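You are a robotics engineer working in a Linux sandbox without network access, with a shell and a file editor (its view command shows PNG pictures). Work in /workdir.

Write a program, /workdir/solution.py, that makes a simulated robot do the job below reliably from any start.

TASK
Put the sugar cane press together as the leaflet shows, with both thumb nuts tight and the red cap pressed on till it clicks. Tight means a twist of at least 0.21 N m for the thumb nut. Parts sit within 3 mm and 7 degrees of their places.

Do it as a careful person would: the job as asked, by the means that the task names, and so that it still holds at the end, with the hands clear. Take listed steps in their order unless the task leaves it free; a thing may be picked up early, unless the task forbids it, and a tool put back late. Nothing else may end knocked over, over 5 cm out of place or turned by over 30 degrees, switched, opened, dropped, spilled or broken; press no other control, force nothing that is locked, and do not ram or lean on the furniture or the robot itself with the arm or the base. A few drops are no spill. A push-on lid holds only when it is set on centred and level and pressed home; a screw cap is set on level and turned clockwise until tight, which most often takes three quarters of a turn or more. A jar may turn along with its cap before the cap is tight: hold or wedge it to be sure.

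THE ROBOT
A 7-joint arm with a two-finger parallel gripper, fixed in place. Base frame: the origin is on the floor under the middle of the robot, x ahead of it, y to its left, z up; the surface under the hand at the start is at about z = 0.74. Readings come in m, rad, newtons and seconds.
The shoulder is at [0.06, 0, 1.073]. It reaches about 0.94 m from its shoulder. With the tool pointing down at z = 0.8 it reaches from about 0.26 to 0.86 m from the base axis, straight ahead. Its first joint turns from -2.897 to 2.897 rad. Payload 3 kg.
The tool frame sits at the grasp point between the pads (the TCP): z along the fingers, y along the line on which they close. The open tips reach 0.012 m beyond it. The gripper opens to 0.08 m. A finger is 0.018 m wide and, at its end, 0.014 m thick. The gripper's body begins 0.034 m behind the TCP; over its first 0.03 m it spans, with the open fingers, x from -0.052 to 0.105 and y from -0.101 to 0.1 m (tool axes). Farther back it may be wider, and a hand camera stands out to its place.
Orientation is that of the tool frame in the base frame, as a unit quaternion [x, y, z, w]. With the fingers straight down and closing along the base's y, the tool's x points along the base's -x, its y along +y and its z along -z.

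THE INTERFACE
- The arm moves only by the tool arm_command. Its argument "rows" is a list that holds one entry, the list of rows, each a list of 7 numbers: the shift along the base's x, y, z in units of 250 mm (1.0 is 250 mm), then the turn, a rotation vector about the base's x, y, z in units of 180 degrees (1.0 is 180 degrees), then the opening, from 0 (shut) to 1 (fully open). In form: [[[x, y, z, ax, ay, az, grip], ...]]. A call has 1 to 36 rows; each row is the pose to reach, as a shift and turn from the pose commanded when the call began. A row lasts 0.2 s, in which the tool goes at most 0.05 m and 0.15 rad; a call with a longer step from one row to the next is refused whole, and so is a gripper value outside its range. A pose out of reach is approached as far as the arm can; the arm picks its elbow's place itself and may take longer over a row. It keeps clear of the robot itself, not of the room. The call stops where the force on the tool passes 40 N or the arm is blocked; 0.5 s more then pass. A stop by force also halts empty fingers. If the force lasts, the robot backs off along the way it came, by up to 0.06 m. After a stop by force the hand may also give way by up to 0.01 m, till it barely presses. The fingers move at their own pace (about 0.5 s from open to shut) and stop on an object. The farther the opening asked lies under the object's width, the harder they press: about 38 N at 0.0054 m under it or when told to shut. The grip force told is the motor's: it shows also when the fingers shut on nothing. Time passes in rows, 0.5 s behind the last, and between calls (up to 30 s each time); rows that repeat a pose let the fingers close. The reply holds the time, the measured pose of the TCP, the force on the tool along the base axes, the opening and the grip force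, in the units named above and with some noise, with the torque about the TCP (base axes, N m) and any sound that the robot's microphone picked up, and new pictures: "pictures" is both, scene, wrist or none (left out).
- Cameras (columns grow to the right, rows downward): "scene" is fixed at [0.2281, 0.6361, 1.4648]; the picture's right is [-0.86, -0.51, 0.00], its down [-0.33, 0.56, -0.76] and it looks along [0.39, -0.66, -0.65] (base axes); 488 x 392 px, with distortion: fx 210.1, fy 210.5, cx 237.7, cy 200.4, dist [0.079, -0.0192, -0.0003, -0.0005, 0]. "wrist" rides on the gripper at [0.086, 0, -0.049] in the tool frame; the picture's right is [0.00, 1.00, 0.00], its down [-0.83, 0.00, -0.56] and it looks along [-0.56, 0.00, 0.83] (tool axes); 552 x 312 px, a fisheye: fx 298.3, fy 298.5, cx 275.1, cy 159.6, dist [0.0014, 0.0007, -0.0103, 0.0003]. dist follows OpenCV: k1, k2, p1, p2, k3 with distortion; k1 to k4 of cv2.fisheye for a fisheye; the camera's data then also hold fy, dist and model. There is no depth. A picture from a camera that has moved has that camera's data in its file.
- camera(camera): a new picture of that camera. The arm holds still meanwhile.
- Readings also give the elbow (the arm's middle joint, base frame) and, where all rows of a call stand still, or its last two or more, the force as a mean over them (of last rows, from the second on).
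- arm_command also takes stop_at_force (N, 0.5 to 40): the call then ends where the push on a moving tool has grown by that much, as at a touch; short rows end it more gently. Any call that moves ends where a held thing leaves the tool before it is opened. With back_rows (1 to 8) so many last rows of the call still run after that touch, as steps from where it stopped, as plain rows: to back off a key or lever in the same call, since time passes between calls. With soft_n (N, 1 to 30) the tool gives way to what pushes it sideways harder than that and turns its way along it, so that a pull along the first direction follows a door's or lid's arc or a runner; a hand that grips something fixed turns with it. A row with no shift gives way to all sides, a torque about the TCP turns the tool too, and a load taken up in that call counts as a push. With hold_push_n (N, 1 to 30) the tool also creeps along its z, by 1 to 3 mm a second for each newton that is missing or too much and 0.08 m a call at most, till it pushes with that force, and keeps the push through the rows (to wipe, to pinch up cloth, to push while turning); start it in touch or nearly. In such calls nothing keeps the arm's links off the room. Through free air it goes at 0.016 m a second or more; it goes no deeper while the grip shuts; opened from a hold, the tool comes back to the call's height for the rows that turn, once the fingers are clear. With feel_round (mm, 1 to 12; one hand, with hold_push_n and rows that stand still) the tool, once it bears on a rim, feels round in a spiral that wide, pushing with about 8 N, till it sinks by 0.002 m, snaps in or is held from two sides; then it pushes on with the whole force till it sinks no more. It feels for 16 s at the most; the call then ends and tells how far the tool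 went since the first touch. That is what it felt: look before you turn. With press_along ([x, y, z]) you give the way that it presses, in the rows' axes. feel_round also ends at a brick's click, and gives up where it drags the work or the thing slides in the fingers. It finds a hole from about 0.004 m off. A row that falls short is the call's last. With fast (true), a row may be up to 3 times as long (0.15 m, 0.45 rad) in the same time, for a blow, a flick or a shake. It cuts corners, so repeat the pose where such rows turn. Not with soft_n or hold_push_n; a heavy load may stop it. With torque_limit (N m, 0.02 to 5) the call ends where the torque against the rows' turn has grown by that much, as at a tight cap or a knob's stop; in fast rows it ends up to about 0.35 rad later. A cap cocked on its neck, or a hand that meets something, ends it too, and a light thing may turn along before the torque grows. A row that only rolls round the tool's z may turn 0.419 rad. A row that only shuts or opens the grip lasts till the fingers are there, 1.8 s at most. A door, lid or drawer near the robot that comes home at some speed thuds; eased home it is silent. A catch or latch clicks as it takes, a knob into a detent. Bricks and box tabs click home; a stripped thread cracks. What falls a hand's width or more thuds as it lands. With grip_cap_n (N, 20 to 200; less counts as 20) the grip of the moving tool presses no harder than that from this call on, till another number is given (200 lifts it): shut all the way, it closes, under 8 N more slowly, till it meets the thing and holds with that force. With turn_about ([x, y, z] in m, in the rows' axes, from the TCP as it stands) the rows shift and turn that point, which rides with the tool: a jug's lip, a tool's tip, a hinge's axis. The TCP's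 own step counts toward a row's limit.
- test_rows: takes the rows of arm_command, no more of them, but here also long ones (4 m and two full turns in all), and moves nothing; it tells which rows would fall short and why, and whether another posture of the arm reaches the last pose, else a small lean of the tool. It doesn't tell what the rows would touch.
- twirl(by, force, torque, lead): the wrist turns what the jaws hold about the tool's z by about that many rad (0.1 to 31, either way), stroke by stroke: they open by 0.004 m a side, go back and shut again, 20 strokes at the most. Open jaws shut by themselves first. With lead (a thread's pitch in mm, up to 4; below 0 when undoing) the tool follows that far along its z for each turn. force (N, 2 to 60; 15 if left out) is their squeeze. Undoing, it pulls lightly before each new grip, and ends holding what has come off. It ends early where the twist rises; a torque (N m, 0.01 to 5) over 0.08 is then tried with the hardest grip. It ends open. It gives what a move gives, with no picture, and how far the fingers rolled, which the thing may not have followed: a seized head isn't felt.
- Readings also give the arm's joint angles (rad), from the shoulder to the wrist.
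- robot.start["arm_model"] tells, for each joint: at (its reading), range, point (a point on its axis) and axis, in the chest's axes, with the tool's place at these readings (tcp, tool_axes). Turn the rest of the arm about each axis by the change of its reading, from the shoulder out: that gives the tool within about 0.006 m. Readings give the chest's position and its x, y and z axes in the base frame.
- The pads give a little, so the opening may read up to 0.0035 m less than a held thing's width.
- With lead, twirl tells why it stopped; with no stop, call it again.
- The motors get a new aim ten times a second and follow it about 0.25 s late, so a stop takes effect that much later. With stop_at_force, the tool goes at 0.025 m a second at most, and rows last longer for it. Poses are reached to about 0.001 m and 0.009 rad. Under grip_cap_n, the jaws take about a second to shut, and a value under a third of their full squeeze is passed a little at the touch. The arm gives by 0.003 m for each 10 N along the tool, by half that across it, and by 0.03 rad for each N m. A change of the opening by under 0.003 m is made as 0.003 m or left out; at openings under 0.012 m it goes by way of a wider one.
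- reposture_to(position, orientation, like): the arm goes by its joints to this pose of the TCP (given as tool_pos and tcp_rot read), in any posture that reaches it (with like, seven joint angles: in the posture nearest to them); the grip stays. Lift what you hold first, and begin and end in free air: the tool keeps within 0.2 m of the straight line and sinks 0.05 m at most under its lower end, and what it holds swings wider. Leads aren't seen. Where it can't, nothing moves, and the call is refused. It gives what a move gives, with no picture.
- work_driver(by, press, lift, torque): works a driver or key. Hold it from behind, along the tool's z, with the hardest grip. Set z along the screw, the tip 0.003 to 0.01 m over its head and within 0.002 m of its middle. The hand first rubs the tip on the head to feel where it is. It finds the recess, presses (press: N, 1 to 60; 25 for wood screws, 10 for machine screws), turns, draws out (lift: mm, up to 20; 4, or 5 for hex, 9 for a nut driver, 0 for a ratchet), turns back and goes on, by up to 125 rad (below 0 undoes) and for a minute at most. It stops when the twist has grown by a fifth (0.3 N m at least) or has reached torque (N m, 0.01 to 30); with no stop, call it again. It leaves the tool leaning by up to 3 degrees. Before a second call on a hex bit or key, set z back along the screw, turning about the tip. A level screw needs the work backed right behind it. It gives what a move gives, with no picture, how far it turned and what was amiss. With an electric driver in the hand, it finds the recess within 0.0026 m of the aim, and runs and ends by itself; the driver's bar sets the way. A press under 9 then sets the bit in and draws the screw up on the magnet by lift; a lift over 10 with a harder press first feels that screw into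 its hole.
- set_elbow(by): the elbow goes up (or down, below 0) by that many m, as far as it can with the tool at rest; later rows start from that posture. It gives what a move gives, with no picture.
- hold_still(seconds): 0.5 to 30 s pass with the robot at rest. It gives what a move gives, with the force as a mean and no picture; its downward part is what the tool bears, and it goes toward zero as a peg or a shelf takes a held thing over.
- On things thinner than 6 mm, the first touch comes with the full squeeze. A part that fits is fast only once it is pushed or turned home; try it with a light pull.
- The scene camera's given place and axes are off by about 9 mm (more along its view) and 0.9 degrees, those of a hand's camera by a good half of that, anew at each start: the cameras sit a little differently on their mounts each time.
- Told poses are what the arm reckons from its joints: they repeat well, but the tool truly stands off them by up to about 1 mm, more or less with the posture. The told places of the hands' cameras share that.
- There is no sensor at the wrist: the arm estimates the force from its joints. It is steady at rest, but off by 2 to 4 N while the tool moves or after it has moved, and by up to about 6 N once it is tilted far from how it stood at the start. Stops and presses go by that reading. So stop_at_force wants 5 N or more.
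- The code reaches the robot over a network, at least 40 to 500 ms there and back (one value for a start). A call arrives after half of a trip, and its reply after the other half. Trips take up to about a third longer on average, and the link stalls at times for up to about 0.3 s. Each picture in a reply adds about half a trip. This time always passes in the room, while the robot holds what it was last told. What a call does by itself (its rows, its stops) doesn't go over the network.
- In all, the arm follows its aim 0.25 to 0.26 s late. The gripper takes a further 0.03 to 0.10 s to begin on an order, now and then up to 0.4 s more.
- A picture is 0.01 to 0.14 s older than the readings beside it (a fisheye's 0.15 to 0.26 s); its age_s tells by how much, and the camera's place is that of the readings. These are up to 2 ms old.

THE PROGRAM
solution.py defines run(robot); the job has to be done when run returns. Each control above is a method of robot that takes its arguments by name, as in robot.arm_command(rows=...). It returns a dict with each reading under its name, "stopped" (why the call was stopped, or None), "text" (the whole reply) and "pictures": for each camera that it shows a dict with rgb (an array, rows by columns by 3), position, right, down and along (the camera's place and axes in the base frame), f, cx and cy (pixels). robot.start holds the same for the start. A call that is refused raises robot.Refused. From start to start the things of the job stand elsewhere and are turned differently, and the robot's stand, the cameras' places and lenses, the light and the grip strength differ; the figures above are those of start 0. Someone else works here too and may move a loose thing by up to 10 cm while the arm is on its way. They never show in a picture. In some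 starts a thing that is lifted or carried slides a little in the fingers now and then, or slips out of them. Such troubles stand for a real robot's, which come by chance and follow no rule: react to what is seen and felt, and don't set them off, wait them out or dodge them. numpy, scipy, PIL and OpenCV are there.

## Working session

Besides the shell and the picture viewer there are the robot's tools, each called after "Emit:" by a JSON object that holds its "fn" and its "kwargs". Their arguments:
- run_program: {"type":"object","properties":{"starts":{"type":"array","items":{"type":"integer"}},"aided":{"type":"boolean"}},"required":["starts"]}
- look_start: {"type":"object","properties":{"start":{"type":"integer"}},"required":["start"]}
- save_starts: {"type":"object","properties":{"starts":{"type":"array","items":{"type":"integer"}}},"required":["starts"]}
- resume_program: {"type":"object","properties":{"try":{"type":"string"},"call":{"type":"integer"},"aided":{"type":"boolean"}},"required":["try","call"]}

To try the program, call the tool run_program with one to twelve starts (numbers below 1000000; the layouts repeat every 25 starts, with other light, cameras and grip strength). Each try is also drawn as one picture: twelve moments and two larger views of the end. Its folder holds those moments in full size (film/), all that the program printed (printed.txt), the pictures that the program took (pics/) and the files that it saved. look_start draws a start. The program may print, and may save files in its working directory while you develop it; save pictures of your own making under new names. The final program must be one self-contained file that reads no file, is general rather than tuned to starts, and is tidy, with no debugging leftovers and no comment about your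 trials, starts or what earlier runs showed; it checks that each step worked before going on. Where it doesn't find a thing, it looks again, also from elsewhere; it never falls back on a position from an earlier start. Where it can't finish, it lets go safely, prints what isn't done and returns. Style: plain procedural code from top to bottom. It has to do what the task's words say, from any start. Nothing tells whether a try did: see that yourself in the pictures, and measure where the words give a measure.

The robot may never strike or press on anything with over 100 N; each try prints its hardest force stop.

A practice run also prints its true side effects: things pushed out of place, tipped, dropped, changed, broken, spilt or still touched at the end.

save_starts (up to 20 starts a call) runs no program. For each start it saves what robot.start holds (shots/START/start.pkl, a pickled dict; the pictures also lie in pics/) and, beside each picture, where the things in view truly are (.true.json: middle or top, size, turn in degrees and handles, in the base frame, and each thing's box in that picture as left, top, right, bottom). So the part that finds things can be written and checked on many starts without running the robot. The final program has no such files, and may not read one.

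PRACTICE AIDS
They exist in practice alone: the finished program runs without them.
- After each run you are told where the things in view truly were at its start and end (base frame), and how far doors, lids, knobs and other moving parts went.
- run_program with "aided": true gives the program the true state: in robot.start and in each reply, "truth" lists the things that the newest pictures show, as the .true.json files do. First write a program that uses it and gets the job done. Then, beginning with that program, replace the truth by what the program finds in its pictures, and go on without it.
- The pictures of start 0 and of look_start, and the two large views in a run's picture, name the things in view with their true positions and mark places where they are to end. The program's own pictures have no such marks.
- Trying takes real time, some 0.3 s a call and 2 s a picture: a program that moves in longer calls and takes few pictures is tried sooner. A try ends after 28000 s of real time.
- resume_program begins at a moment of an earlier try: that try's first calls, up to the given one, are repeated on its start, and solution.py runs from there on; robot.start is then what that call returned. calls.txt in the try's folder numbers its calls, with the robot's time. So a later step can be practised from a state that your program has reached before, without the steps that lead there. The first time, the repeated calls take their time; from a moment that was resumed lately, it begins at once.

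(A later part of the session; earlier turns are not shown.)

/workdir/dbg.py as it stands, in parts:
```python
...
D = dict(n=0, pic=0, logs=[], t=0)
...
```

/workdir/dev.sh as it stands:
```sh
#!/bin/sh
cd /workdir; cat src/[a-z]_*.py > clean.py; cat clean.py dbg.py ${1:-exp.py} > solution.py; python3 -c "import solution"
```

Emit:
{"fn": "run_program", "kwargs": {"starts": [150,151,152,153,154,155,156,157,158,159,160,161]}}

```text
start 150: the program ran to its end; ended at 1342 s after 449 calls; force stops 0; side effects: none; picture: runs/044_start150/film.png
truly, at the start (base frame, m): cane press base middle [0.635, -0.002, 0.807], turned -85.0 degrees; brass bush middle [0.574, 0.178, 0.75], turned 131.0 degrees; short roller middle [0.811, 0.319, 0.761], turned 112.0 degrees; spacer sleeve middle [0.515, 0.196, 0.776], turned 125.0 degrees; gear wheel middle [0.471, -0.23, 0.752], turned 119.0 degrees; brass bush middle [0.499, 0.314, 0.75], turned 110.0 degrees; drive roller middle [0.716, 0.438, 0.811], turned -159.0 degrees; spacer sleeve middle [0.547, 0.354, 0.776], turned -108.0 degrees; gear wheel middle [0.766, -0.23, 0.752], turned 83.0 degrees; top plate middle [0.668, -0.238, 0.746], turned -79.0 degrees; crank middle [0.782, -0.074, 0.771], turned -134.0 degrees; thumb nut middle [0.483, -0.079, 0.747], turned 144.0 degrees; thumb nut middle [0.526, -0.372, 0.747], turned 39.0 degrees; spindle cap middle [0.727, -0.413, 0.748], turned 29.0 degrees
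truly, at the end (base frame, m): cane press base middle [0.634, -0.002, 0.807], turned -85.0 degrees; short roller middle [0.646, 0.023, 0.82], turned 5.0 degrees; spacer sleeve middle [0.641, 0.079, 0.806], turned 120.0 degrees; gear wheel middle [0.647, 0.023, 0.868], turned -175.0 degrees; drive roller middle [0.65, -0.024, 0.833], turned -161.0 degrees; spacer sleeve middle [0.655, -0.08, 0.806], turned 116.0 degrees; gear wheel middle [0.65, -0.024, 0.868], turned 110.0 degrees; top plate middle [0.648, 0.0, 0.848], turned -85.0 degrees; crank middle [0.61, -0.038, 0.91], turned -161.0 degrees; thumb nut middle [0.641, 0.079, 0.861], turned 144.0 degrees; thumb nut middle [0.655, -0.08, 0.861], turned -20.0 degrees; spindle cap middle [0.65, -0.024, 0.903], turned 73.0 degrees; cane press leaflet middle [0.939, 0.03, 0.873], turned -90.0 degrees; roller holder middle [0.716, 0.244, 0.753], turned -67.0 degrees
Setback: the crank does not show in its seat
The press is together.

start 151: the program ran to its end; ended at 1209 s after 445 calls; force stops 0; side effects: none; picture: runs/044_start151/film.png
truly, at the start (base frame, m): cane press base middle [0.452, 0.397, 0.807], turned -162.0 degrees; brass bush middle [0.633, 0.566, 0.75], turned 89.0 degrees; short roller middle [0.326, 0.566, 0.798], turned -54.0 degrees; spacer sleeve middle [0.24, 0.592, 0.776], turned 157.0 degrees; gear wheel middle [0.661, 0.257, 0.752], turned -169.0 degrees; brass bush middle [0.299, 0.717, 0.75], turned -2.0 degrees; drive roller middle [0.581, 0.523, 0.811], turned -8.0 degrees; spacer sleeve middle [0.489, 0.61, 0.776], turned -58.0 degrees; gear wheel middle [0.77, 0.094, 0.752], turned -152.0 degrees; top plate middle [0.606, 0.164, 0.746], turned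 -25.0 degrees; crank middle [0.765, 0.396, 0.771], turned 24.0 degrees; thumb nut middle [0.646, 0.437, 0.747], turned -98.0 degrees; thumb nut middle [0.765, 0.217, 0.747], turned -29.0 degrees; spindle cap middle [0.767, 0.294, 0.748], turned 110.0 degrees
truly, at the end (base frame, m): cane press base middle [0.452, 0.397, 0.807], turned -162.0 degrees; short roller middle [0.479, 0.391, 0.82], turned 18.0 degrees; spacer sleeve middle [0.532, 0.408, 0.806], turned 85.0 degrees; gear wheel middle [0.479, 0.391, 0.868], turned -162.0 degrees; drive roller middle [0.433, 0.377, 0.833], turned -57.0 degrees; spacer sleeve middle [0.38, 0.359, 0.806], turned -11.0 degrees; gear wheel middle [0.432, 0.377, 0.868], turned -147.0 degrees; top plate middle [0.456, 0.384, 0.848], turned -163.0 degrees; crank middle [0.41, 0.412, 0.91], turned 122.0 degrees; thumb nut middle [0.532, 0.408, 0.861], turned 117.0 degrees; thumb nut middle [0.38, 0.359, 0.861], turned -17.0 degrees; spindle cap middle [0.433, 0.377, 0.903], turned -162.0 degrees; roller holder middle [0.428, 0.704, 0.753], turned -45.0 degrees
The press is together.

start 152: the program ran to its end; ended at 945 s after 355 calls; force stops 0; side effects: none; picture: runs/044_start152/film.png
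truly, at the start (base frame, m): cane press base middle [0.646, 0.185, 0.807], turned -97.0 degrees; brass bush middle [0.77, 0.259, 0.75], turned -174.0 degrees; short roller middle [0.441, 0.545, 0.798], turned 118.0 degrees; spacer sleeve middle [0.672, 0.394, 0.776], turned -37.0 degrees; gear wheel middle [0.714, 0.001, 0.752], turned -55.0 degrees; brass bush middle [0.568, 0.545, 0.75], turned -70.0 degrees; drive roller middle [0.483, 0.173, 0.811], turned -43.0 degrees; spacer sleeve middle [0.602, 0.348, 0.776], turned -72.0 degrees; gear wheel middle [0.584, -0.11, 0.752], turned 34.0 degrees; top plate middle [0.704, -0.243, 0.746], turned 8.0 degrees; crank middle [0.774, 0.121, 0.771], turned 88.0 degrees; thumb nut middle [0.676, -0.076, 0.747], turned -178.0 degrees; thumb nut middle [0.41, -0.106, 0.747], turned -163.0 degrees; spindle cap middle [0.506, -0.047, 0.748], turned -75.0 degrees
truly, at the end (base frame, m): cane press base middle [0.645, 0.185, 0.807], turned -97.0 degrees; short roller middle [0.662, 0.206, 0.82], turned 83.0 degrees; spacer sleeve middle [0.65, 0.103, 0.806], turned -43.0 degrees; gear wheel middle [0.656, 0.159, 0.868], turned -81.0 degrees; drive roller middle [0.656, 0.159, 0.833], turned 8.0 degrees; gear wheel middle [0.662, 0.206, 0.868], turned 83.0 degrees; top plate middle [0.659, 0.183, 0.848], turned 83.0 degrees; crank middle [0.614, 0.153, 0.909], turned -172.0 degrees; thumb nut middle [0.65, 0.104, 0.861], turned 142.0 degrees; thumb nut middle [0.668, 0.263, 0.861], turned -163.0 degrees; spindle cap middle [0.656, 0.159, 0.903], turned -62.0 degrees; cane press leaflet middle [0.939, 0.18, 0.873], turned -90.0 degrees; roller holder middle [0.75, 0.395, 0.753], turned -90.0 degrees
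The press is together.

start 153: the program ran to its end; ended at 1137 s after 406 calls; force stops 0; side effects: none; picture: runs/044_start153/film.png
truly, at the start (base frame, m): cane press base middle [0.636, 0.15, 0.807], turned -90.0 degrees; brass bush middle [0.518, 0.221, 0.75], turned -133.0 degrees; short roller middle [0.769, 0.233, 0.798], turned -174.0 degrees; spacer sleeve middle [0.596, 0.482, 0.776], turned -78.0 degrees; gear wheel middle [0.696, -0.27, 0.752], turned 156.0 degrees; brass bush middle [0.661, 0.396, 0.75], turned -7.0 degrees; drive roller middle [0.543, 0.359, 0.811], turned -136.0 degrees; spacer sleeve middle [0.472, 0.39, 0.776], turned 172.0 degrees; gear wheel middle [0.441, 0.184, 0.752], turned -77.0 degrees; top plate middle [0.518, -0.055, 0.746], turned -16.0 degrees; crank middle [0.783, -0.072, 0.771], turned -58.0 degrees; thumb nut middle [0.66, -0.08, 0.747], turned -24.0 degrees; thumb nut middle [0.552, -0.186, 0.747], turned -147.0 degrees; spindle cap middle [0.739, -0.174, 0.748], turned 178.0 degrees
truly, at the end (base frame, m): cane press base middle [0.635, 0.15, 0.807], turned -90.0 degrees; short roller middle [0.65, 0.173, 0.82], turned 90.0 degrees; spacer sleeve middle [0.649, 0.07, 0.806], turned -118.0 degrees; gear wheel middle [0.65, 0.126, 0.868], turned -164.0 degrees; drive roller middle [0.65, 0.126, 0.833], turned -75.0 degrees; spacer sleeve middle [0.649, 0.23, 0.806], turned 152.0 degrees; gear wheel middle [0.65, 0.174, 0.868], turned -90.0 degrees; top plate middle [0.65, 0.15, 0.848], turned 90.0 degrees; crank middle [0.609, 0.115, 0.91], turned -165.0 degrees; thumb nut middle [0.649, 0.07, 0.861], turned 32.0 degrees; thumb nut middle [0.649, 0.23, 0.861], turned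 -131.0 degrees; spindle cap middle [0.65, 0.126, 0.903], turned -153.0 degrees; cane press leaflet middle [0.93, 0.236, 0.873], turned -93.0 degrees; roller holder middle [0.75, 0.395, 0.753], turned -90.0 degrees
Setback: the bush is not where it was
Setback: a move fell short (stopped in row 5: the held thing left the tool; the commanded pose is now the measured one)
The press is together.

start 154: the program ran to its end; ended at 1037 s after 408 calls; force stops 0; side effects: none; picture: runs/044_start154/film.png
truly, at the start (base frame, m): cane press base middle [0.549, 0.076, 0.807], turned -115.0 degrees; brass bush middle [0.721, 0.065, 0.75], turned 95.0 degrees; short roller middle [0.787, 0.171, 0.798], turned -121.0 degrees; spacer sleeve middle [0.548, 0.28, 0.776], turned -155.0 degrees; gear wheel middle [0.646, -0.133, 0.752], turned -169.0 degrees; brass bush middle [0.773, 0.072, 0.75], turned 104.0 degrees; drive roller middle [0.478, 0.268, 0.811], turned 56.0 degrees; spacer sleeve middle [0.711, 0.404, 0.776], turned 24.0 degrees; gear wheel middle [0.739, -0.013, 0.752], turned 159.0 degrees; top plate middle [0.538, -0.251, 0.746], turned 67.0 degrees; crank middle [0.758, -0.223, 0.771], turned -152.0 degrees; thumb nut middle [0.733, -0.401, 0.747], turned 158.0 degrees; thumb nut middle [0.908, -0.218, 0.747], turned -74.0 degrees; spindle cap middle [0.748, -0.087, 0.748], turned 33.0 degrees
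truly, at the end (base frame, m): cane press base middle [0.547, 0.077, 0.807], turned -116.0 degrees; short roller middle [0.571, 0.092, 0.82], turned -116.0 degrees; spacer sleeve middle [0.595, 0.142, 0.806], turned 169.0 degrees; gear wheel middle [0.571, 0.091, 0.868], turned -116.0 degrees; drive roller middle [0.55, 0.049, 0.833], turned 79.0 degrees; spacer sleeve middle [0.525, -0.002, 0.806], turned -52.0 degrees; gear wheel middle [0.55, 0.049, 0.868], turned 169.0 degrees; top plate middle [0.56, 0.071, 0.848], turned 64.0 degrees; crank middle [0.508, 0.057, 0.91], turned 169.0 degrees; thumb nut middle [0.595, 0.142, 0.861], turned 126.0 degrees; thumb nut middle [0.525, -0.002, 0.861], turned -106.0 degrees; spindle cap middle [0.55, 0.049, 0.903], turned 37.0 degrees; roller holder middle [0.75, 0.295, 0.753], turned -90.0 degrees
The press is together.

start 155: the program ran to its end; ended at 1201 s after 430 calls; force stops 0; side effects: none; picture: runs/044_start155/film.png
truly, at the start (base frame, m): cane press base middle [0.581, -0.285, 0.807], turned -146.0 degrees; brass bush middle [0.833, -0.024, 0.75], turned -79.0 degrees; short roller middle [0.721, -0.357, 0.798], turned -105.0 degrees; spacer sleeve middle [0.949, -0.091, 0.776], turned 169.0 degrees; gear wheel middle [0.532, -0.7, 0.752], turned -10.0 degrees; brass bush middle [0.529, -0.12, 0.75], turned -48.0 degrees; drive roller middle [0.541, -0.05, 0.811], turned 34.0 degrees; spacer sleeve middle [0.698, -0.001, 0.776], turned -77.0 degrees; gear wheel middle [0.393, -0.556, 0.752], turned -34.0 degrees; top plate middle [0.344, -0.445, 0.746], turned -136.0 degrees; crank middle [0.597, -0.484, 0.771], turned -128.0 degrees; thumb nut middle [0.458, -0.464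, 0.747], turned -19.0 degrees; thumb nut middle [0.377, -0.298, 0.747], turned -103.0 degrees; spindle cap middle [0.424, -0.623, 0.748], turned 84.0 degrees
truly, at the end (base frame, m): cane press base middle [0.581, -0.285, 0.807], turned -146.0 degrees; short roller middle [0.608, -0.283, 0.82], turned -56.0 degrees; spacer sleeve middle [0.522, -0.341, 0.806], turned 72.0 degrees; gear wheel middle [0.569, -0.31, 0.868], turned 49.0 degrees; drive roller middle [0.569, -0.31, 0.833], turned 50.0 degrees; gear wheel middle [0.608, -0.284, 0.868], turned 34.0 degrees; top plate middle [0.589, -0.297, 0.848], turned -146.0 degrees; crank middle [0.537, -0.283, 0.91], turned 139.0 degrees; thumb nut middle [0.523, -0.341, 0.861], turned -68.0 degrees; thumb nut middle [0.655, -0.252, 0.861], turned -111.0 degrees; spindle cap middle [0.569, -0.31, 0.903], turned 98.0 degrees; cane press leaflet middle [0.815, -0.504, 0.873], turned -135.0 degrees; roller holder middle [0.845, -0.216, 0.753], turned -135.0 degrees
The press is together.

start 156: the program ran to its end; ended at 1128 s after 399 calls; force stops 0; side effects: none; picture: runs/044_start156/film.png
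truly, at the start (base frame, m): cane press base middle [0.644, 0.077, 0.807], turned -86.0 degrees; brass bush middle [0.551, 0.383, 0.75], turned 76.0 degrees; short roller middle [0.772, 0.176, 0.798], turned -22.0 degrees; spacer sleeve middle [0.611, 0.535, 0.776], turned -7.0 degrees; gear wheel middle [0.802, -0.216, 0.752], turned -27.0 degrees; brass bush middle [0.461, 0.013, 0.75], turned -24.0 degrees; drive roller middle [0.486, 0.07, 0.811], turned -93.0 degrees; spacer sleeve middle [0.583, 0.306, 0.776], turned 155.0 degrees; gear wheel middle [0.466, -0.076, 0.752], turned -50.0 degrees; top plate middle [0.601, -0.197, 0.746], turned -89.0 degrees; crank middle [0.708, -0.131, 0.771], turned 81.0 degrees; thumb nut middle [0.786, -0.138, 0.747], turned -42.0 degrees; thumb nut middle [0.69, -0.332, 0.747], turned -50.0 degrees; spindle cap middle [0.438, -0.182, 0.748], turned -66.0 degrees
truly, at the end (base frame, m): cane press base middle [0.643, 0.077, 0.807], turned -86.0 degrees; short roller middle [0.656, 0.102, 0.82], turned 4.0 degrees; spacer sleeve middle [0.662, -0.001, 0.806], turned -159.0 degrees; gear wheel middle [0.659, 0.054, 0.868], turned 109.0 degrees; drive roller middle [0.659, 0.054, 0.833], turned -71.0 degrees; spacer sleeve middle [0.652, 0.157, 0.806], turned 148.0 degrees; gear wheel middle [0.657, 0.102, 0.868], turned 4.0 degrees; top plate middle [0.658, 0.079, 0.848], turned -87.0 degrees; crank middle [0.619, 0.041, 0.909], turned -161.0 degrees; thumb nut middle [0.662, -0.002, 0.861], turned 99.0 degrees; thumb nut middle [0.652, 0.158, 0.861], turned -38.0 degrees; spindle cap middle [0.659, 0.054, 0.903], turned -32.0 degrees; cane press leaflet middle [0.943, 0.077, 0.873], turned -91.0 degrees; roller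 holder middle [0.75, 0.295, 0.753], turned -90.0 degrees
Setback: a move fell short (stopped in row 5: the held thing left the tool; the commanded pose is now the measured one)
The press is together.

start 157: the program ran to its end; ended at 1116 s after 398 calls; force stops 0; side effects: none; picture: runs/044_start157/film.png
truly, at the start (base frame, m): cane press base middle [0.501, 0.19, 0.807], turned -82.0 degrees; brass bush middle [0.597, 0.412, 0.75], turned -28.0 degrees; short roller middle [0.779, 0.303, 0.798], turned 180.0 degrees; spacer sleeve middle [0.682, 0.262, 0.776], turned -159.0 degrees; gear wheel middle [0.615, -0.093, 0.752], turned 146.0 degrees; brass bush middle [0.487, 0.424, 0.75], turned -21.0 degrees; drive roller middle [0.664, 0.494, 0.811], turned 104.0 degrees; spacer sleeve middle [0.606, 0.526, 0.776], turned 7.0 degrees; gear wheel middle [0.757, -0.231, 0.752], turned -69.0 degrees; top plate middle [0.487, -0.183, 0.746], turned -178.0 degrees; crank middle [0.746, -0.105, 0.771], turned 176.0 degrees; thumb nut middle [0.802, 0.184, 0.747], turned -151.0 degrees; thumb nut middle [0.649, -0.181, 0.747], turned 136.0 degrees; spindle cap middle [0.781, -0.156, 0.748], turned -120.0 degrees
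truly, at the end (base frame, m): cane press base middle [0.5, 0.19, 0.807], turned -82.0 degrees; short roller middle [0.51, 0.216, 0.82], turned -172.0 degrees; gear wheel middle [0.51, 0.215, 0.868], turned -172.0 degrees; drive roller middle [0.517, 0.168, 0.833], turned 114.0 degrees; spacer sleeve middle [0.525, 0.112, 0.806], turned -20.0 degrees; gear wheel middle [0.517, 0.168, 0.868], turned -66.0 degrees; top plate middle [0.514, 0.192, 0.848], turned -82.0 degrees; crank middle [0.478, 0.151, 0.91], turned -156.0 degrees; thumb nut middle [0.525, 0.112, 0.861], turned -120.0 degrees; thumb nut middle [0.502, 0.271, 0.861], turned -177.0 degrees; spindle cap middle [0.517, 0.168, 0.903], turned -92.0 degrees
Setback: a move fell short (stopped in row 4: the held thing left the tool; the commanded pose is now the measured one)
The press is together.

start 158: the program ran to its end; ended at 1198 s after 462 calls; force stops 0; side effects: none; picture: runs/044_start158/film.png
truly, at the start (base frame, m): cane press base middle [0.654, 0.172, 0.807], turned 13.0 degrees; brass bush middle [0.82, 0.25, 0.75], turned 165.0 degrees; short roller middle [0.488, 0.464, 0.798], turned 19.0 degrees; spacer sleeve middle [0.554, 0.428, 0.776], turned -134.0 degrees; gear wheel middle [0.563, 0.009, 0.752], turned 3.0 degrees; brass bush middle [0.473, 0.255, 0.75], turned 163.0 degrees; drive roller middle [0.702, 0.477, 0.811], turned 137.0 degrees; spacer sleeve middle [0.697, 0.639, 0.776], turned 16.0 degrees; gear wheel middle [0.764, -0.086, 0.752], turned -18.0 degrees; top plate middle [0.569, -0.143, 0.746], turned -131.0 degrees; crank middle [0.86, -0.058, 0.771], turned 86.0 degrees; thumb nut middle [0.826, 0.12, 0.747], turned -64.0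 degrees; thumb nut middle [0.684, -0.015, 0.747], turned 67.0 degrees; spindle cap middle [0.819, -0.162, 0.748], turned -117.0 degrees
truly, at the end (base frame, m): cane press base middle [0.654, 0.172, 0.807], turned 13.0 degrees; short roller middle [0.627, 0.18, 0.82], turned -77.0 degrees; spacer sleeve middle [0.572, 0.167, 0.806], turned -171.0 degrees; gear wheel middle [0.628, 0.18, 0.868], turned 103.0 degrees; drive roller middle [0.674, 0.192, 0.833], turned 118.0 degrees; spacer sleeve middle [0.728, 0.203, 0.806], turned 25.0 degrees; gear wheel middle [0.674, 0.191, 0.868], turned -62.0 degrees; top plate middle [0.65, 0.186, 0.848], turned 13.0 degrees; crank middle [0.694, 0.154, 0.91], turned -62.0 degrees; thumb nut middle [0.729, 0.204, 0.861], turned -56.0 degrees; thumb nut middle [0.573, 0.168, 0.861], turned -56.0 degrees; spindle cap middle [0.674, 0.192, 0.903], turned -64.0 degrees; cane press leaflet middle [0.973, 0.231, 0.873], turned -89.0 degrees; roller holder middle [0.8, 0.445, 0.753], turned -90.0 degrees
Setback: a move fell short (stopped in row 6: the held thing left the tool; the commanded pose is now the measured one)
Setback: the nut does not sit in the fingers as planned
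Setback: a move fell short (stopped in row 4: the held thing left the tool; the commanded pose is now the measured one)
The press is together.

start 159: the program ran to its end; ended at 1030 s after 381 calls; force stops 0; side effects: none; picture: runs/044_start159/film.png
truly, at the start (base frame, m): cane press base middle [0.636, 0.1, 0.807], turned -90.0 degrees; brass bush middle [0.464, 0.109, 0.75], turned 127.0 degrees; short roller middle [0.688, 0.498, 0.798], turned -43.0 degrees; spacer sleeve middle [0.619, 0.25, 0.776], turned -179.0 degrees; gear wheel middle [0.517, -0.034, 0.752], turned 84.0 degrees; brass bush middle [0.767, 0.039, 0.75], turned -164.0 degrees; drive roller middle [0.785, 0.191, 0.811], turned 24.0 degrees; spacer sleeve middle [0.489, 0.289, 0.776], turned -96.0 degrees; gear wheel middle [0.768, -0.04, 0.752], turned -88.0 degrees; top plate middle [0.46, -0.173, 0.746], turned 29.0 degrees; crank middle [0.612, -0.182, 0.771], turned 124.0 degrees; thumb nut middle [0.73, -0.22, 0.747], turned 168.0 degrees; thumb nut middle [0.86, -0.136, 0.747], turned 165.0 degrees; spindle cap middle [0.579, -0.347, 0.748], turned 58.0 degrees
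truly, at the end (base frame, m): cane press base middle [0.636, 0.1, 0.807], turned -90.0 degrees; short roller middle [0.65, 0.124, 0.82], turned 0.0 degrees; spacer sleeve middle [0.65, 0.02, 0.806], turned 160.0 degrees; gear wheel middle [0.65, 0.124, 0.868], turned -180.0 degrees; drive roller middle [0.65, 0.076, 0.833], turned 105.0 degrees; spacer sleeve middle [0.65, 0.18, 0.806], turned -146.0 degrees; gear wheel middle [0.65, 0.076, 0.868], turned 15.0 degrees; top plate middle [0.65, 0.1, 0.848], turned 90.0 degrees; crank middle [0.609, 0.065, 0.909], turned -165.0 degrees; thumb nut middle [0.65, 0.18, 0.861], turned 165.0 degrees; thumb nut middle [0.65, 0.02, 0.861], turned -128.0 degrees; spindle cap middle [0.65, 0.076, 0.903], turned 97.0 degrees; cane press leaflet middle [0.935, 0.122, 0.873], turned -91.0 degrees; roller holder middle [0.75, 0.345, 0.753], turned -90.0 degrees
The press is together.

start 160: the program ran to its end; ended at 1003 s after 388 calls; force stops 0; side effects: none; picture: runs/044_start160/film.png
truly, at the start (base frame, m): cane press base middle [0.48, -0.343, 0.807], turned 123.0 degrees; brass bush middle [0.532, -0.135, 0.75], turned 96.0 degrees; short roller middle [0.798, -0.102, 0.798], turned 113.0 degrees; spacer sleeve middle [0.65, -0.253, 0.776], turned -105.0 degrees; gear wheel middle [0.2, -0.614, 0.752], turned 82.0 degrees; brass bush middle [0.628, -0.446, 0.75], turned -90.0 degrees; drive roller middle [0.596, -0.196, 0.811], turned -73.0 degrees; spacer sleeve middle [0.48, -0.117, 0.776], turned 112.0 degrees; gear wheel middle [0.304, -0.716, 0.752], turned 147.0 degrees; top plate middle [0.319, -0.495, 0.746], turned 175.0 degrees; crank middle [0.418, -0.799, 0.771],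 turned -24.0 degrees; thumb nut middle [0.562, -0.515, 0.747], turned -154.0 degrees; thumb nut middle [0.475, -0.676, 0.747], turned 167.0 degrees; spindle cap middle [0.401, -0.682, 0.748], turned -138.0 degrees
truly, at the end (base frame, m): cane press base middle [0.479, -0.343, 0.807], turned 123.0 degrees; short roller middle [0.48, -0.371, 0.82], turned 32.0 degrees; spacer sleeve middle [0.424, -0.284, 0.806], turned -21.0 degrees; gear wheel middle [0.48, -0.371, 0.868], turned 31.0 degrees; drive roller middle [0.455, -0.33, 0.833], turned -132.0 degrees; spacer sleeve middle [0.511, -0.417, 0.806], turned 55.0 degrees; gear wheel middle [0.455, -0.33, 0.868], turned 138.0 degrees; top plate middle [0.468, -0.351, 0.848], turned 123.0 degrees; crank middle [0.483, -0.299, 0.91], turned 48.0 degrees; thumb nut middle [0.511, -0.418, 0.861], turned 65.0 degrees; thumb nut middle [0.424, -0.283, 0.861], turned -172.0 degrees; spindle cap middle [0.455, -0.33, 0.903], turned -75.0 degrees; roller holder middle [0.774, -0.287, 0.753], turned -135.0 degrees; cane press leaflet middle [0.747, -0.587, 0.873], turned -134.0 degrees
The press is together.

start 161: the program ran to its end; ended at 1081 s after 395 calls; force stops 0; side effects: none; picture: runs/044_start161/film.png
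truly, at the start (base frame, m): cane press base middle [0.67, 0.02, 0.807], turned 1.0 degrees; brass bush middle [0.578, 0.446, 0.75], turned 166.0 degrees; short roller middle [0.545, 0.207, 0.798], turned -140.0 degrees; spacer sleeve middle [0.73, 0.169, 0.776], turned 151.0 degrees; gear wheel middle [0.472, -0.105, 0.752], turned -136.0 degrees; brass bush middle [0.515, 0.297, 0.75], turned -112.0 degrees; drive roller middle [0.626, 0.287, 0.811], turned -59.0 degrees; spacer sleeve middle [0.655, 0.17, 0.776], turned 26.0 degrees; gear wheel middle [0.45, 0.118, 0.752], turned 126.0 degrees; top plate middle [0.626, -0.156, 0.746], turned 175.0 degrees; crank middle [0.82, -0.161, 0.771], turned -7.0 degrees; thumb nut middle [0.554, -0.276, 0.747], turned -144.0 degrees; thumb nut middle [0.779, -0.245, 0.747], turned 113.0 degrees; spindle cap middle [0.629, -0.252, 0.748], turned -32.0 degrees
truly, at the end (base frame, m): cane press base middle [0.67, 0.021, 0.807], turned 1.0 degrees; short roller middle [0.646, 0.034, 0.82], turned -179.0 degrees; spacer sleeve middle [0.749, 0.037, 0.806], turned 141.0 degrees; gear wheel middle [0.694, 0.034, 0.868], turned -164.0 degrees; drive roller middle [0.694, 0.035, 0.833], turned -74.0 degrees; spacer sleeve middle [0.59, 0.032, 0.806], turned -72.0 degrees; gear wheel middle [0.647, 0.034, 0.868], turned -89.0 degrees; top plate middle [0.67, 0.034, 0.848], turned 2.0 degrees; crank middle [0.705, -0.006, 0.91], turned -74.0 degrees; thumb nut middle [0.59, 0.033, 0.861], turned -147.0 degrees; thumb nut middle [0.75, 0.037, 0.861], turned 71.0 degrees; spindle cap middle [0.694, 0.035, 0.903], turned 20.0 degrees; cane press leaflet middle [0.941, 0.134, 0.873], turned -90.0 degrees; roller holder middle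 [0.75, 0.345, 0.753], turned -90.0 degrees
Setback: the crank does not sit in the fingers as planned
The press is together.
```

View /workdir/runs/044_start158/film.png

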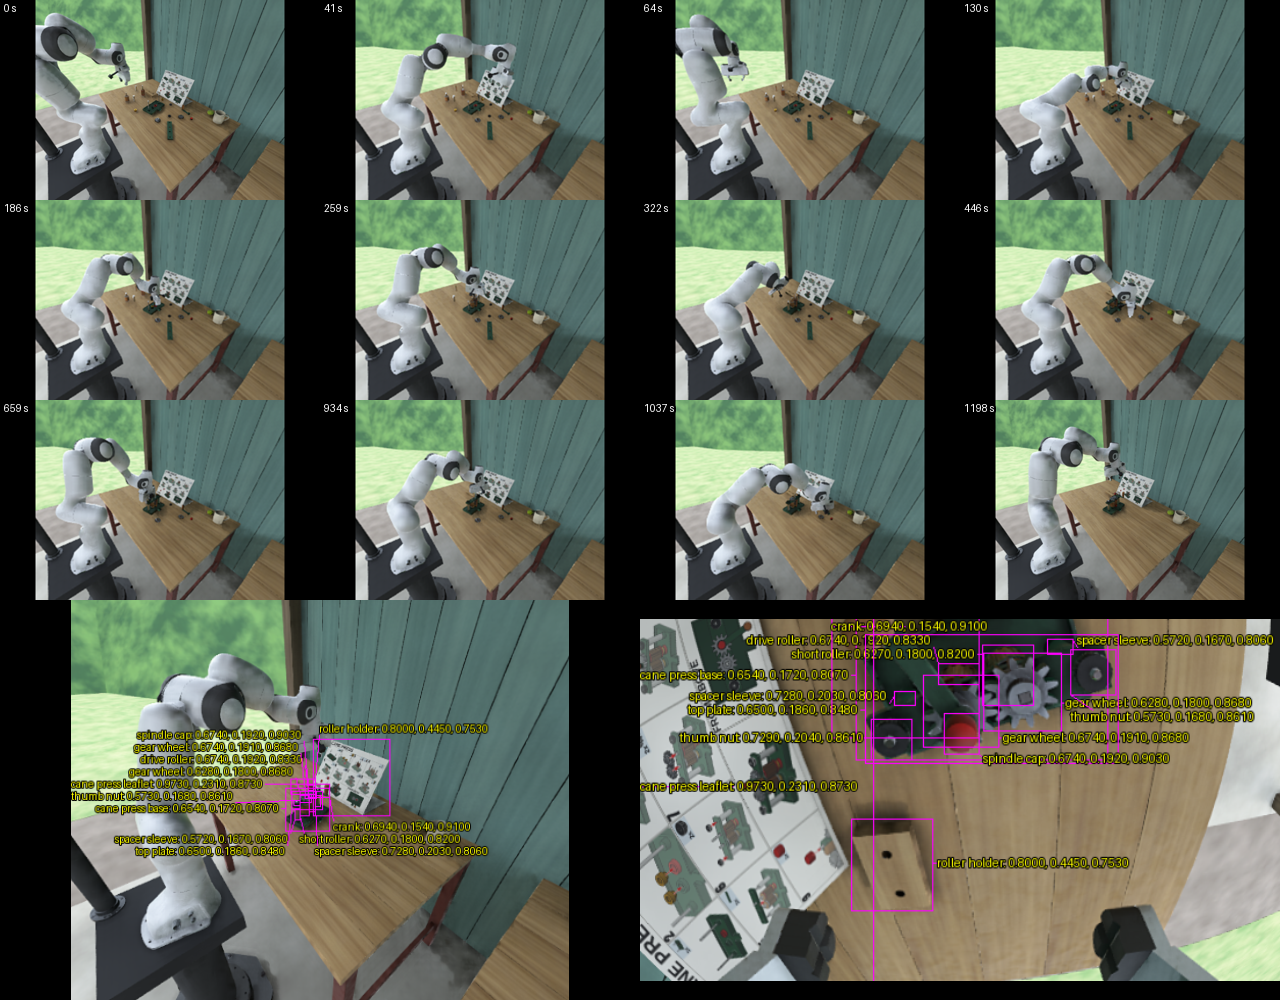

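```bash
cd /workdir && ls runs/044_start150 && grep -n twirl runs/044_start150/calls.txt | cut -c1-300; sed -n 1,6p runs/044_start150/calls.txt | cut -c1-300; cat runs/044_start150/printed.txt; grep -h -i -E "twirl|twist|snap" runs/043_start145/printed.txt | cut -c1-220
```

```text
calls.txt
film
film.png
pics
printed.txt
solution.py
221:221 483.4 s twirl
226:226 525.0 s twirl
230:230 565.9 s twirl
234:234 606.2 s twirl
237:237 630.7 s twirl
240:240 646.9 s twirl
243:243 658.5 s twirl
248:248 674.6 s twirl
251:251 691.9 s twirl
254:254 730.1 s twirl
258:258 755.8 s twirl
261:261 766.0 s twirl
264:264 780.2 s twirl
289:289 856.8 s twirl
292:292 897.0 s twirl
296:296 938.4 s twirl
299:299 969.7 s twirl
302:302 995.1 s twirl
305:305 1005.3 s twirl
308:308 1045.3 s twirl
312:312 1060.0 s twirl
317:317 1072.6 s twirl
322:322 1098.2 s twirl
1 1.4 s arm_command
2 2.5 s arm_command
3 7.8 s arm_command
4 9.5 s arm_command
5 10.6 s arm_command
6 14.2 s arm_command
Setback: the crank does not show in its seat
The press is together.
  twirl 9.006
  twirl 9.006
  twirl 9.006
  twirl 9.006
  * stop 582 the twist at the wrist rose to the torque asked for [645.6 183.9 135.4]
  twirl 2.077
  twirl 1.204
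  * stop 609 the twist at the wrist rose to the torque asked for [645.5 184.3 133.8]
  twirl 0.262
  twirl 9.006
  twirl 9.006
  twirl 9.006
  twirl 9.006
  * stop 824 the twist at the wrist rose to the torque asked for [649.5  24.  134.8]
  twirl 1.815
  twirl 1.204
  * stop 858 the twist at the wrist rose to the torque asked for [650.1  23.4 134.2]
  twirl 0.017
  * 1140 heard snap
```

```bash
cd /workdir && for d in runs/044_* runs/043_* runs/040_*; do echo -n "$(basename $d):$(grep -c twirl $d/calls.txt) "; done; echo; sed -n 218,268p runs/044_start150/calls.txt | tr '\n' ';'; echo; cat dbg.py; grep -h -i -E "twirl|twist" runs/043_start142/printed.txt | cut -c1-160
```

```text
044_start150:23 044_start151:14 044_start152:14 044_start153:17 044_start154:14 044_start155:14 044_start156:14 044_start157:17 044_start158:14 044_start159:17 044_start160:14 044_start161:14 043_start133:17 043_start136:14 043_start137:14 043_start138:14 043_start139:14 043_start140:17 043_start141:14 043_start142:14 043_start143:14 043_start144:14 043_start145:14 043_start146:17 040_start125:14 040_start126:14 040_start127:14 040_start128:20 040_start129:14 040_start130:17 040_start131:20 040_start132:17 040_start133:0 040_start134:14 040_start135:14 040_start149:14 
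218 452.3 s arm_command;219 453.2 s arm_command;220 454.4 s arm_command;221 483.4 s twirl;222 484.3 s arm_command;223 485.4 s arm_command;224 486.8 s arm_command;225 488.1 s arm_command;226 525.0 s twirl;227 525.9 s arm_command;228 527.1 s arm_command;229 528.4 s arm_command;230 565.9 s twirl;231 566.8 s arm_command;232 567.9 s arm_command;233 569.2 s arm_command;234 606.2 s twirl;235 607.1 s arm_command;236 608.2 s arm_command;237 630.7 s twirl;238 631.6 s arm_command;239 632.7 s arm_command;240 646.9 s twirl;241 647.9 s arm_command;242 649.0 s arm_command;243 658.5 s twirl;244 659.4 s arm_command;245 660.5 s arm_command;246 661.8 s arm_command;247 663.1 s arm_command;248 674.6 s twirl;249 675.5 s arm_command;250 676.6 s arm_command;251 691.9 s twirl;252 692.8 s arm_command;253 694.0 s arm_command;254 730.1 s twirl;255 731.1 s arm_command;256 732.2 s arm_command;257 733.5 s arm_command;258 755.8 s twirl;259 756.7 s arm_command;260 757.8 s arm_command;261 766.0 s twirl;262 766.9 s arm_command;263 768.0 s arm_command;264 780.2 s twirl;265 781.5 s arm_command;266 783.0 s arm_command;267 784.3 s arm_command;268 785.4 s arm_command;

# ================= debug
import pickle, time, functools, traceback
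np.set_printoptions(suppress=True, precision=1)
BASEKEYS = ('stopped','text','t','tool_pos','tcp_rot','contact_force','torque','gripper_width','grasp_force','joint angles','elbow','chest position','chest axes','pictures','truth','mean force',"joints allow a turn about the tool's z of", "arm_model", "fingers rolled", "strokes", "stops so far")
T0 = time.time()
D = dict(n=0, pic=0, logs=[], t=0)
def lite(t): return {k: (v.copy() if hasattr(v, "copy") else v) for k, v in t.items() if k != "views"}
def log(tag, thing, views=(), txt="", pose=None):
    D["n"] += 1; pose = thing["pose"] if pose is None else pose
    print(D["n"], round(D["t"]), tag, thing["kind"], txt)
    D["logs"].append(dict(n=D["n"], joints=state["joints"], tag=tag, txt=txt, t=D["t"], tool=state["tool"], kind=thing["kind"], pose=pose.copy(), mount=state["mount"].copy(), thing=lite(thing),
        things=[lite(t) for t in state["things"]], camera=state["camera"], wood=state.get("wood"), views=[{k: v for k, v in w.items() if k not in ("colours", "fingers", "rgb")} for w in views]))
def wrapped(fn):
    def deco(g):
        globals()[fn.__name__] = lambda *a, **k: g(fn, *a, **k)
    return deco
def mm(v): return np.round(np.array(v) * 1000, 1)
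def where(t): return f"{mm(middle_of(t) - (0, 0, TABLE))} up {t['pose'][2,2]:.2f} yaw {yaw_of(t['pose'])/DEG:.0f}"
@wrapped(note)
def _(f, reply):
    D["t"] = reply.get("t", 0); D["reply"] = reply
    if reply.get("pictures"): D["pic"] += 1
    for k, v in reply.items():
        if k not in BASEKEYS and not k.startswith("stopped"): print("  *", round(D["t"]), k, v)
    st = reply.get("stopped")
    if st and "as much as was asked" not in st: print("  * stop", round(D["t"]), st[:90], mm(np.array(reply["tool_pos"]) - (0, 0, TABLE)))
    q = reply["joint angles"]
    if max(abs(q[2]), abs(q[4])) > 1.3 and D["t"] > D.get("qt", 0) + 10: D["qt"] = D["t"]; print("  * joints", np.round(q, 1))
    if "fingers rolled" in reply: print("  twirl", reply["fingers rolled"])
    return f(reply)
@wrapped(look)
def _(f):
    v = f(); v["pic"] = D["pic"] - 1; v["width"] = state["width"]; D["view"] = v; return v
@wrapped(take_stock)
def _(f, area, *a):
    old = list(state["things"]); t0 = time.process_time(); r = f(area, *a)
    if "bench" not in D: D["bench"] = state["bench"]
    log("stock", state["base"], area["views"], f"cpu {time.process_time()-t0:.0f} missing {[k for k in COUNTS if missing(k)]} " + "; ".join(f"{t['kind']} {t['agree']:.2f}" + (" " + where(t) if len(old) > 1 or not upright(t) else "") for t in state["things"] if not any(t is o for o in old))
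        + (" DOUBT " + "; ".join(f"{t['kind']} {t['agree']:.2f} {t['score']:.2f} {where(t)}" for t in r[:4]) if r else ""))
    return r
@wrapped(forget)
def _(f, t): print("  forget", t["kind"], where(t), f"w {state['width']*1000:.1f}"); f(t)
@wrapped(fit_resting)
def _(f, t, *a, **k):
    r = f(t, *a, **k); D["prev"] = D.get("ag2"); D["ag2"] = r["agree"]; D["last"] = r; return r
@wrapped(agreement)
def _(f, *a):
    D["ag"] = r = f(*a); return r
@wrapped(refine)
def _(f, t, views):
    p = t["pose"]; r = f(t, views); q = D["last"]
    log("located", q, views, f"{D['prev']:.2f}/{q['agree']:.2f} d {mm((q['pose']-p)[:2,3])} {turn_between(p,q['pose'])[2]/DEG:.0f}" + ("" if upright(q) else f" up {q['pose'][2,2]:.1f}")); return r
@wrapped(measure_grip)
def _(f, t, hand, view):
    f(t, hand, view); log("gripped", t, [view], f"w {state['width']*1000:.1f} lean {tilt_of(state['tool'])[1]/DEG:.0f} {t['agree']:.2f} F {D['reply']['grasp_force']:.0f} at {mm(t['in hand'][:3,3])}", view["tool"] @ t["in hand"])
@wrapped(fit_in_hand)
def _(f, *a):
    r = f(*a); D.setdefault("fits", []).append(r); return r
@wrapped(measure_held)
def _(f, view):
    t = state["held"]; o = t["seen"]; D["fits"] = []; res = f(view); d, ag = ((t["seen"], t["agree"]) if t["seen"] is not o or not D["fits"] else D["fits"][0]); pv = t["pivot"]
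    log("held", t, [view], f"{ag:.2f} d {mm(((d-o)@pv)[:3,3])} rot {turn_between(o,d)/DEG} {'SLID' if t['seen'] is not o else ''} {'WIDE' if len(D['fits'])>1 else ''}{'' if res else ' UNCLEAR'}", view["tool"] @ d); return res
@wrapped(roll_off_corners)
def _(f, t):
    w = state["width"]; f(t); print("  corners", mm(w), mm(state["width"]))
@wrapped(fit)
def _(f, *a, **k):
    r = f(*a, **k); D["fit"] = r; return r
@wrapped(measure_base)
def _(f, views):
    p = state["base"]["pose"]; r = f(views); q, ag = D["fit"]
    log("base", state["base"], views, f"{ag:.2f} d {mm((q-p)[:2,3])} {turn_between(p,q)[2]/DEG:.2f}", q); return r
@wrapped(in_place)
def _(f, t, views, *a):
    D["fit"] = None; r = f(t, views, *a); D.setdefault("ip", []).append(f"{t['kind'][:4]} {D['fit'][1]:.2f}" if D["fit"] else f"{t['kind'][:4]} -")
    if not r: log("absent", t, views, D["ip"][-1])
    return r
@wrapped(check_press)
def _(f, t):
    D["ip"] = []
    try: f(t)
    finally: log("check", t, [D["view"]], " ".join(D["ip"]))
@wrapped(find_square)
def _(f, t, views, others):
    p = t["pose"]; f(t, views, others)
    if "seat" in t: log("square", t, views, f"{turn_between(p, t['pose'])[2]/DEG:.1f}")
@wrapped(lower)
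def _(f, t, *a):
    a0 = inverse(state["base"]["pose"]) @ state["tool"] @ t["in hand"]; r = f(t, *a); P = state["tool"] @ t["in hand"]
    log("down", t, [], f"{r} from {mm(a0[:3,3])} to {mm((inverse(state['base']['pose']) @ P)[:3,3])} lean {tilt_of(state['tool'])[1]/DEG:.0f}", P); return r
@wrapped(set_down)
def _(f, t, place):
    f(t, place); log("set down", t, [], where(t) + f" tilt {np.arccos(min(1,place[2,2]))/DEG:.0f} lean {tilt_of(state['tool'])[1]/DEG:.0f}")
_run = run
def run(robot):
    try: (globals().get("experiment") or _run)(robot)
    except Exception: print(traceback.format_exc()[-1500:]); print("CRASH")
    print("END", round(D["t"]), "cpu", round(time.process_time()))
    if D["logs"]: D["logs"][0]["bench"] = D.get("bench")
    print("real", round(time.time() - T0))
    pickle.dump(D["logs"], open("logs.pkl", "wb")); print("\n" * 1500)
  twirl 9.006
  twirl 9.006
  twirl 9.006
  twirl 9.006
  * stop 788 the twist at the wrist rose to the torque asked for [507.6 200.6 135.3]
  twirl 1.868
  * stop 801 the twist at the wrist rose to the torque asked for [507.5 200.7 134.1]
  twirl 0.017
  * stop 813 the twist at the wrist rose to the torque asked for [507.6 200.8 134.1]
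  twirl 0.0
  twirl 9.006
  twirl 9.006
  twirl 9.006
  twirl 9.006
  * stop 1016 the twist at the wrist rose to the torque asked for [661.6 160.  135.2]
  twirl 1.815
  * stop 1030 the twist at the wrist rose to the torque asked for [662.6 160.9 133.6]
  twirl 0.017
  * stop 1043 the twist at the wrist rose to the torque asked for [661.8 160.2 135.1]
  twirl 0.0
```

```bash
cd /workdir && cp solution.py final_044.py && python3 - <<'E'
s=open('dbg.py').read()
s=s.replace('''print("  twirl", reply["fingers rolled"])''','''print("  twirl", reply["fingers rolled"], "F", reply["grasp_force"], reply["text"][:330].replace("\\n", " | ") if D.get("verbose") else "")''')
open('dbg.py','w').write(s)
open('exp_verbose.py','w').write('D["verbose"] = True\n')
E
./dev.sh exp_verbose.py
```

```text
(no output)
```

Emit:
{"fn": "run_program", "kwargs": {"starts": [150]}}

```text
start 150: the program ran to its end; ended at 1155 s after 413 calls; force stops 0; side effects: none; picture: runs/045_start150/film.png
truly, at the start (base frame, m): cane press base middle [0.635, -0.002, 0.807], turned -85.0 degrees; brass bush middle [0.574, 0.178, 0.75], turned 131.0 degrees; short roller middle [0.811, 0.319, 0.761], turned 112.0 degrees; spacer sleeve middle [0.515, 0.196, 0.776], turned 125.0 degrees; gear wheel middle [0.471, -0.23, 0.752], turned 119.0 degrees; brass bush middle [0.499, 0.314, 0.75], turned 110.0 degrees; drive roller middle [0.716, 0.438, 0.811], turned -159.0 degrees; spacer sleeve middle [0.547, 0.354, 0.776], turned -108.0 degrees; gear wheel middle [0.766, -0.23, 0.752], turned 83.0 degrees; top plate middle [0.668, -0.238, 0.746], turned -79.0 degrees; crank middle [0.782, -0.074, 0.771], turned -134.0 degrees; thumb nut middle [0.483, -0.079, 0.747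], turned 144.0 degrees; thumb nut middle [0.526, -0.372, 0.747], turned 39.0 degrees; spindle cap middle [0.727, -0.413, 0.748], turned 29.0 degrees
truly, at the end (base frame, m): cane press base middle [0.635, -0.002, 0.807], turned -85.0 degrees; short roller middle [0.647, 0.022, 0.82], turned 5.0 degrees; spacer sleeve middle [0.642, 0.079, 0.806], turned 119.0 degrees; gear wheel middle [0.647, 0.022, 0.868], turned -175.0 degrees; drive roller middle [0.651, -0.025, 0.833], turned -162.0 degrees; spacer sleeve middle [0.655, -0.08, 0.806], turned 117.0 degrees; gear wheel middle [0.651, -0.026, 0.868], turned 109.0 degrees; top plate middle [0.649, -0.001, 0.848], turned -85.0 degrees; crank middle [0.611, -0.039, 0.91], turned -162.0 degrees; thumb nut middle [0.642, 0.079, 0.861], turned 145.0 degrees; thumb nut middle [0.655, -0.081, 0.861], turned -19.0 degrees; spindle cap middle [0.651, -0.025, 0.903], turned 73.0 degrees; cane press leaflet middle [0.939, 0.03, 0.873], turned -90.0 degrees; roller holder middle [0.716, 0.244, 0.753], turned -67.0 degrees
03 gripped crank w 23.2 lean -0 0.53 F 26 at [-0.2 -0.6 12.9]
116 1108 held crank 0.55 d [-0.4  0.1  0.2] rot [0.  0.2 0.4]  
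117 1108 base base 0.83 d [-0.2  0.1] 0.03
118 1113 down crank True from [ 23.7  -0.  169.2] to [ 23.9   0.3 139.8] lean 0
119 1119 base base 0.76 d [ 0.3 -0.1] -0.05
120 1119 check crank driv - shor - plat 0.67 cran 0.58 gear 0.67 gear 0.84 slee - slee - bush - bush - nut 0.59 nut -
121 1129 located cap 0.60/0.58 d [ 0.3 -0.2] 0
122 1132 located cap 0.67/0.60 d [-0.2  0.2] 0
123 1139 gripped cap w 21.0 lean -0 0.68 F 26 at [-0.  -0.  13.8]
124 1144 held cap 0.73 d [-0.5  0.   0.4] rot [ 0.  -0.2 -0. ]  
125 1144 base base 0.76 d [-0.4  0. ] -0.04
  * 1148 heard snap
126 1148 down cap True from [ 23.4   0.2 169.2] to [ 23.5   0.4 154.5] lean -1
127 1153 base base 0.70 d [ 0.3 -0.3] 0.17
128 1153 check cap driv - shor - plat 0.58 cran 0.42 gear 0.67 gear 0.80 slee - slee - bush - bush - nut 0.63 cap 0.76 nut 0.52
The press is together.
END 1155 cpu 89
real 1963
```

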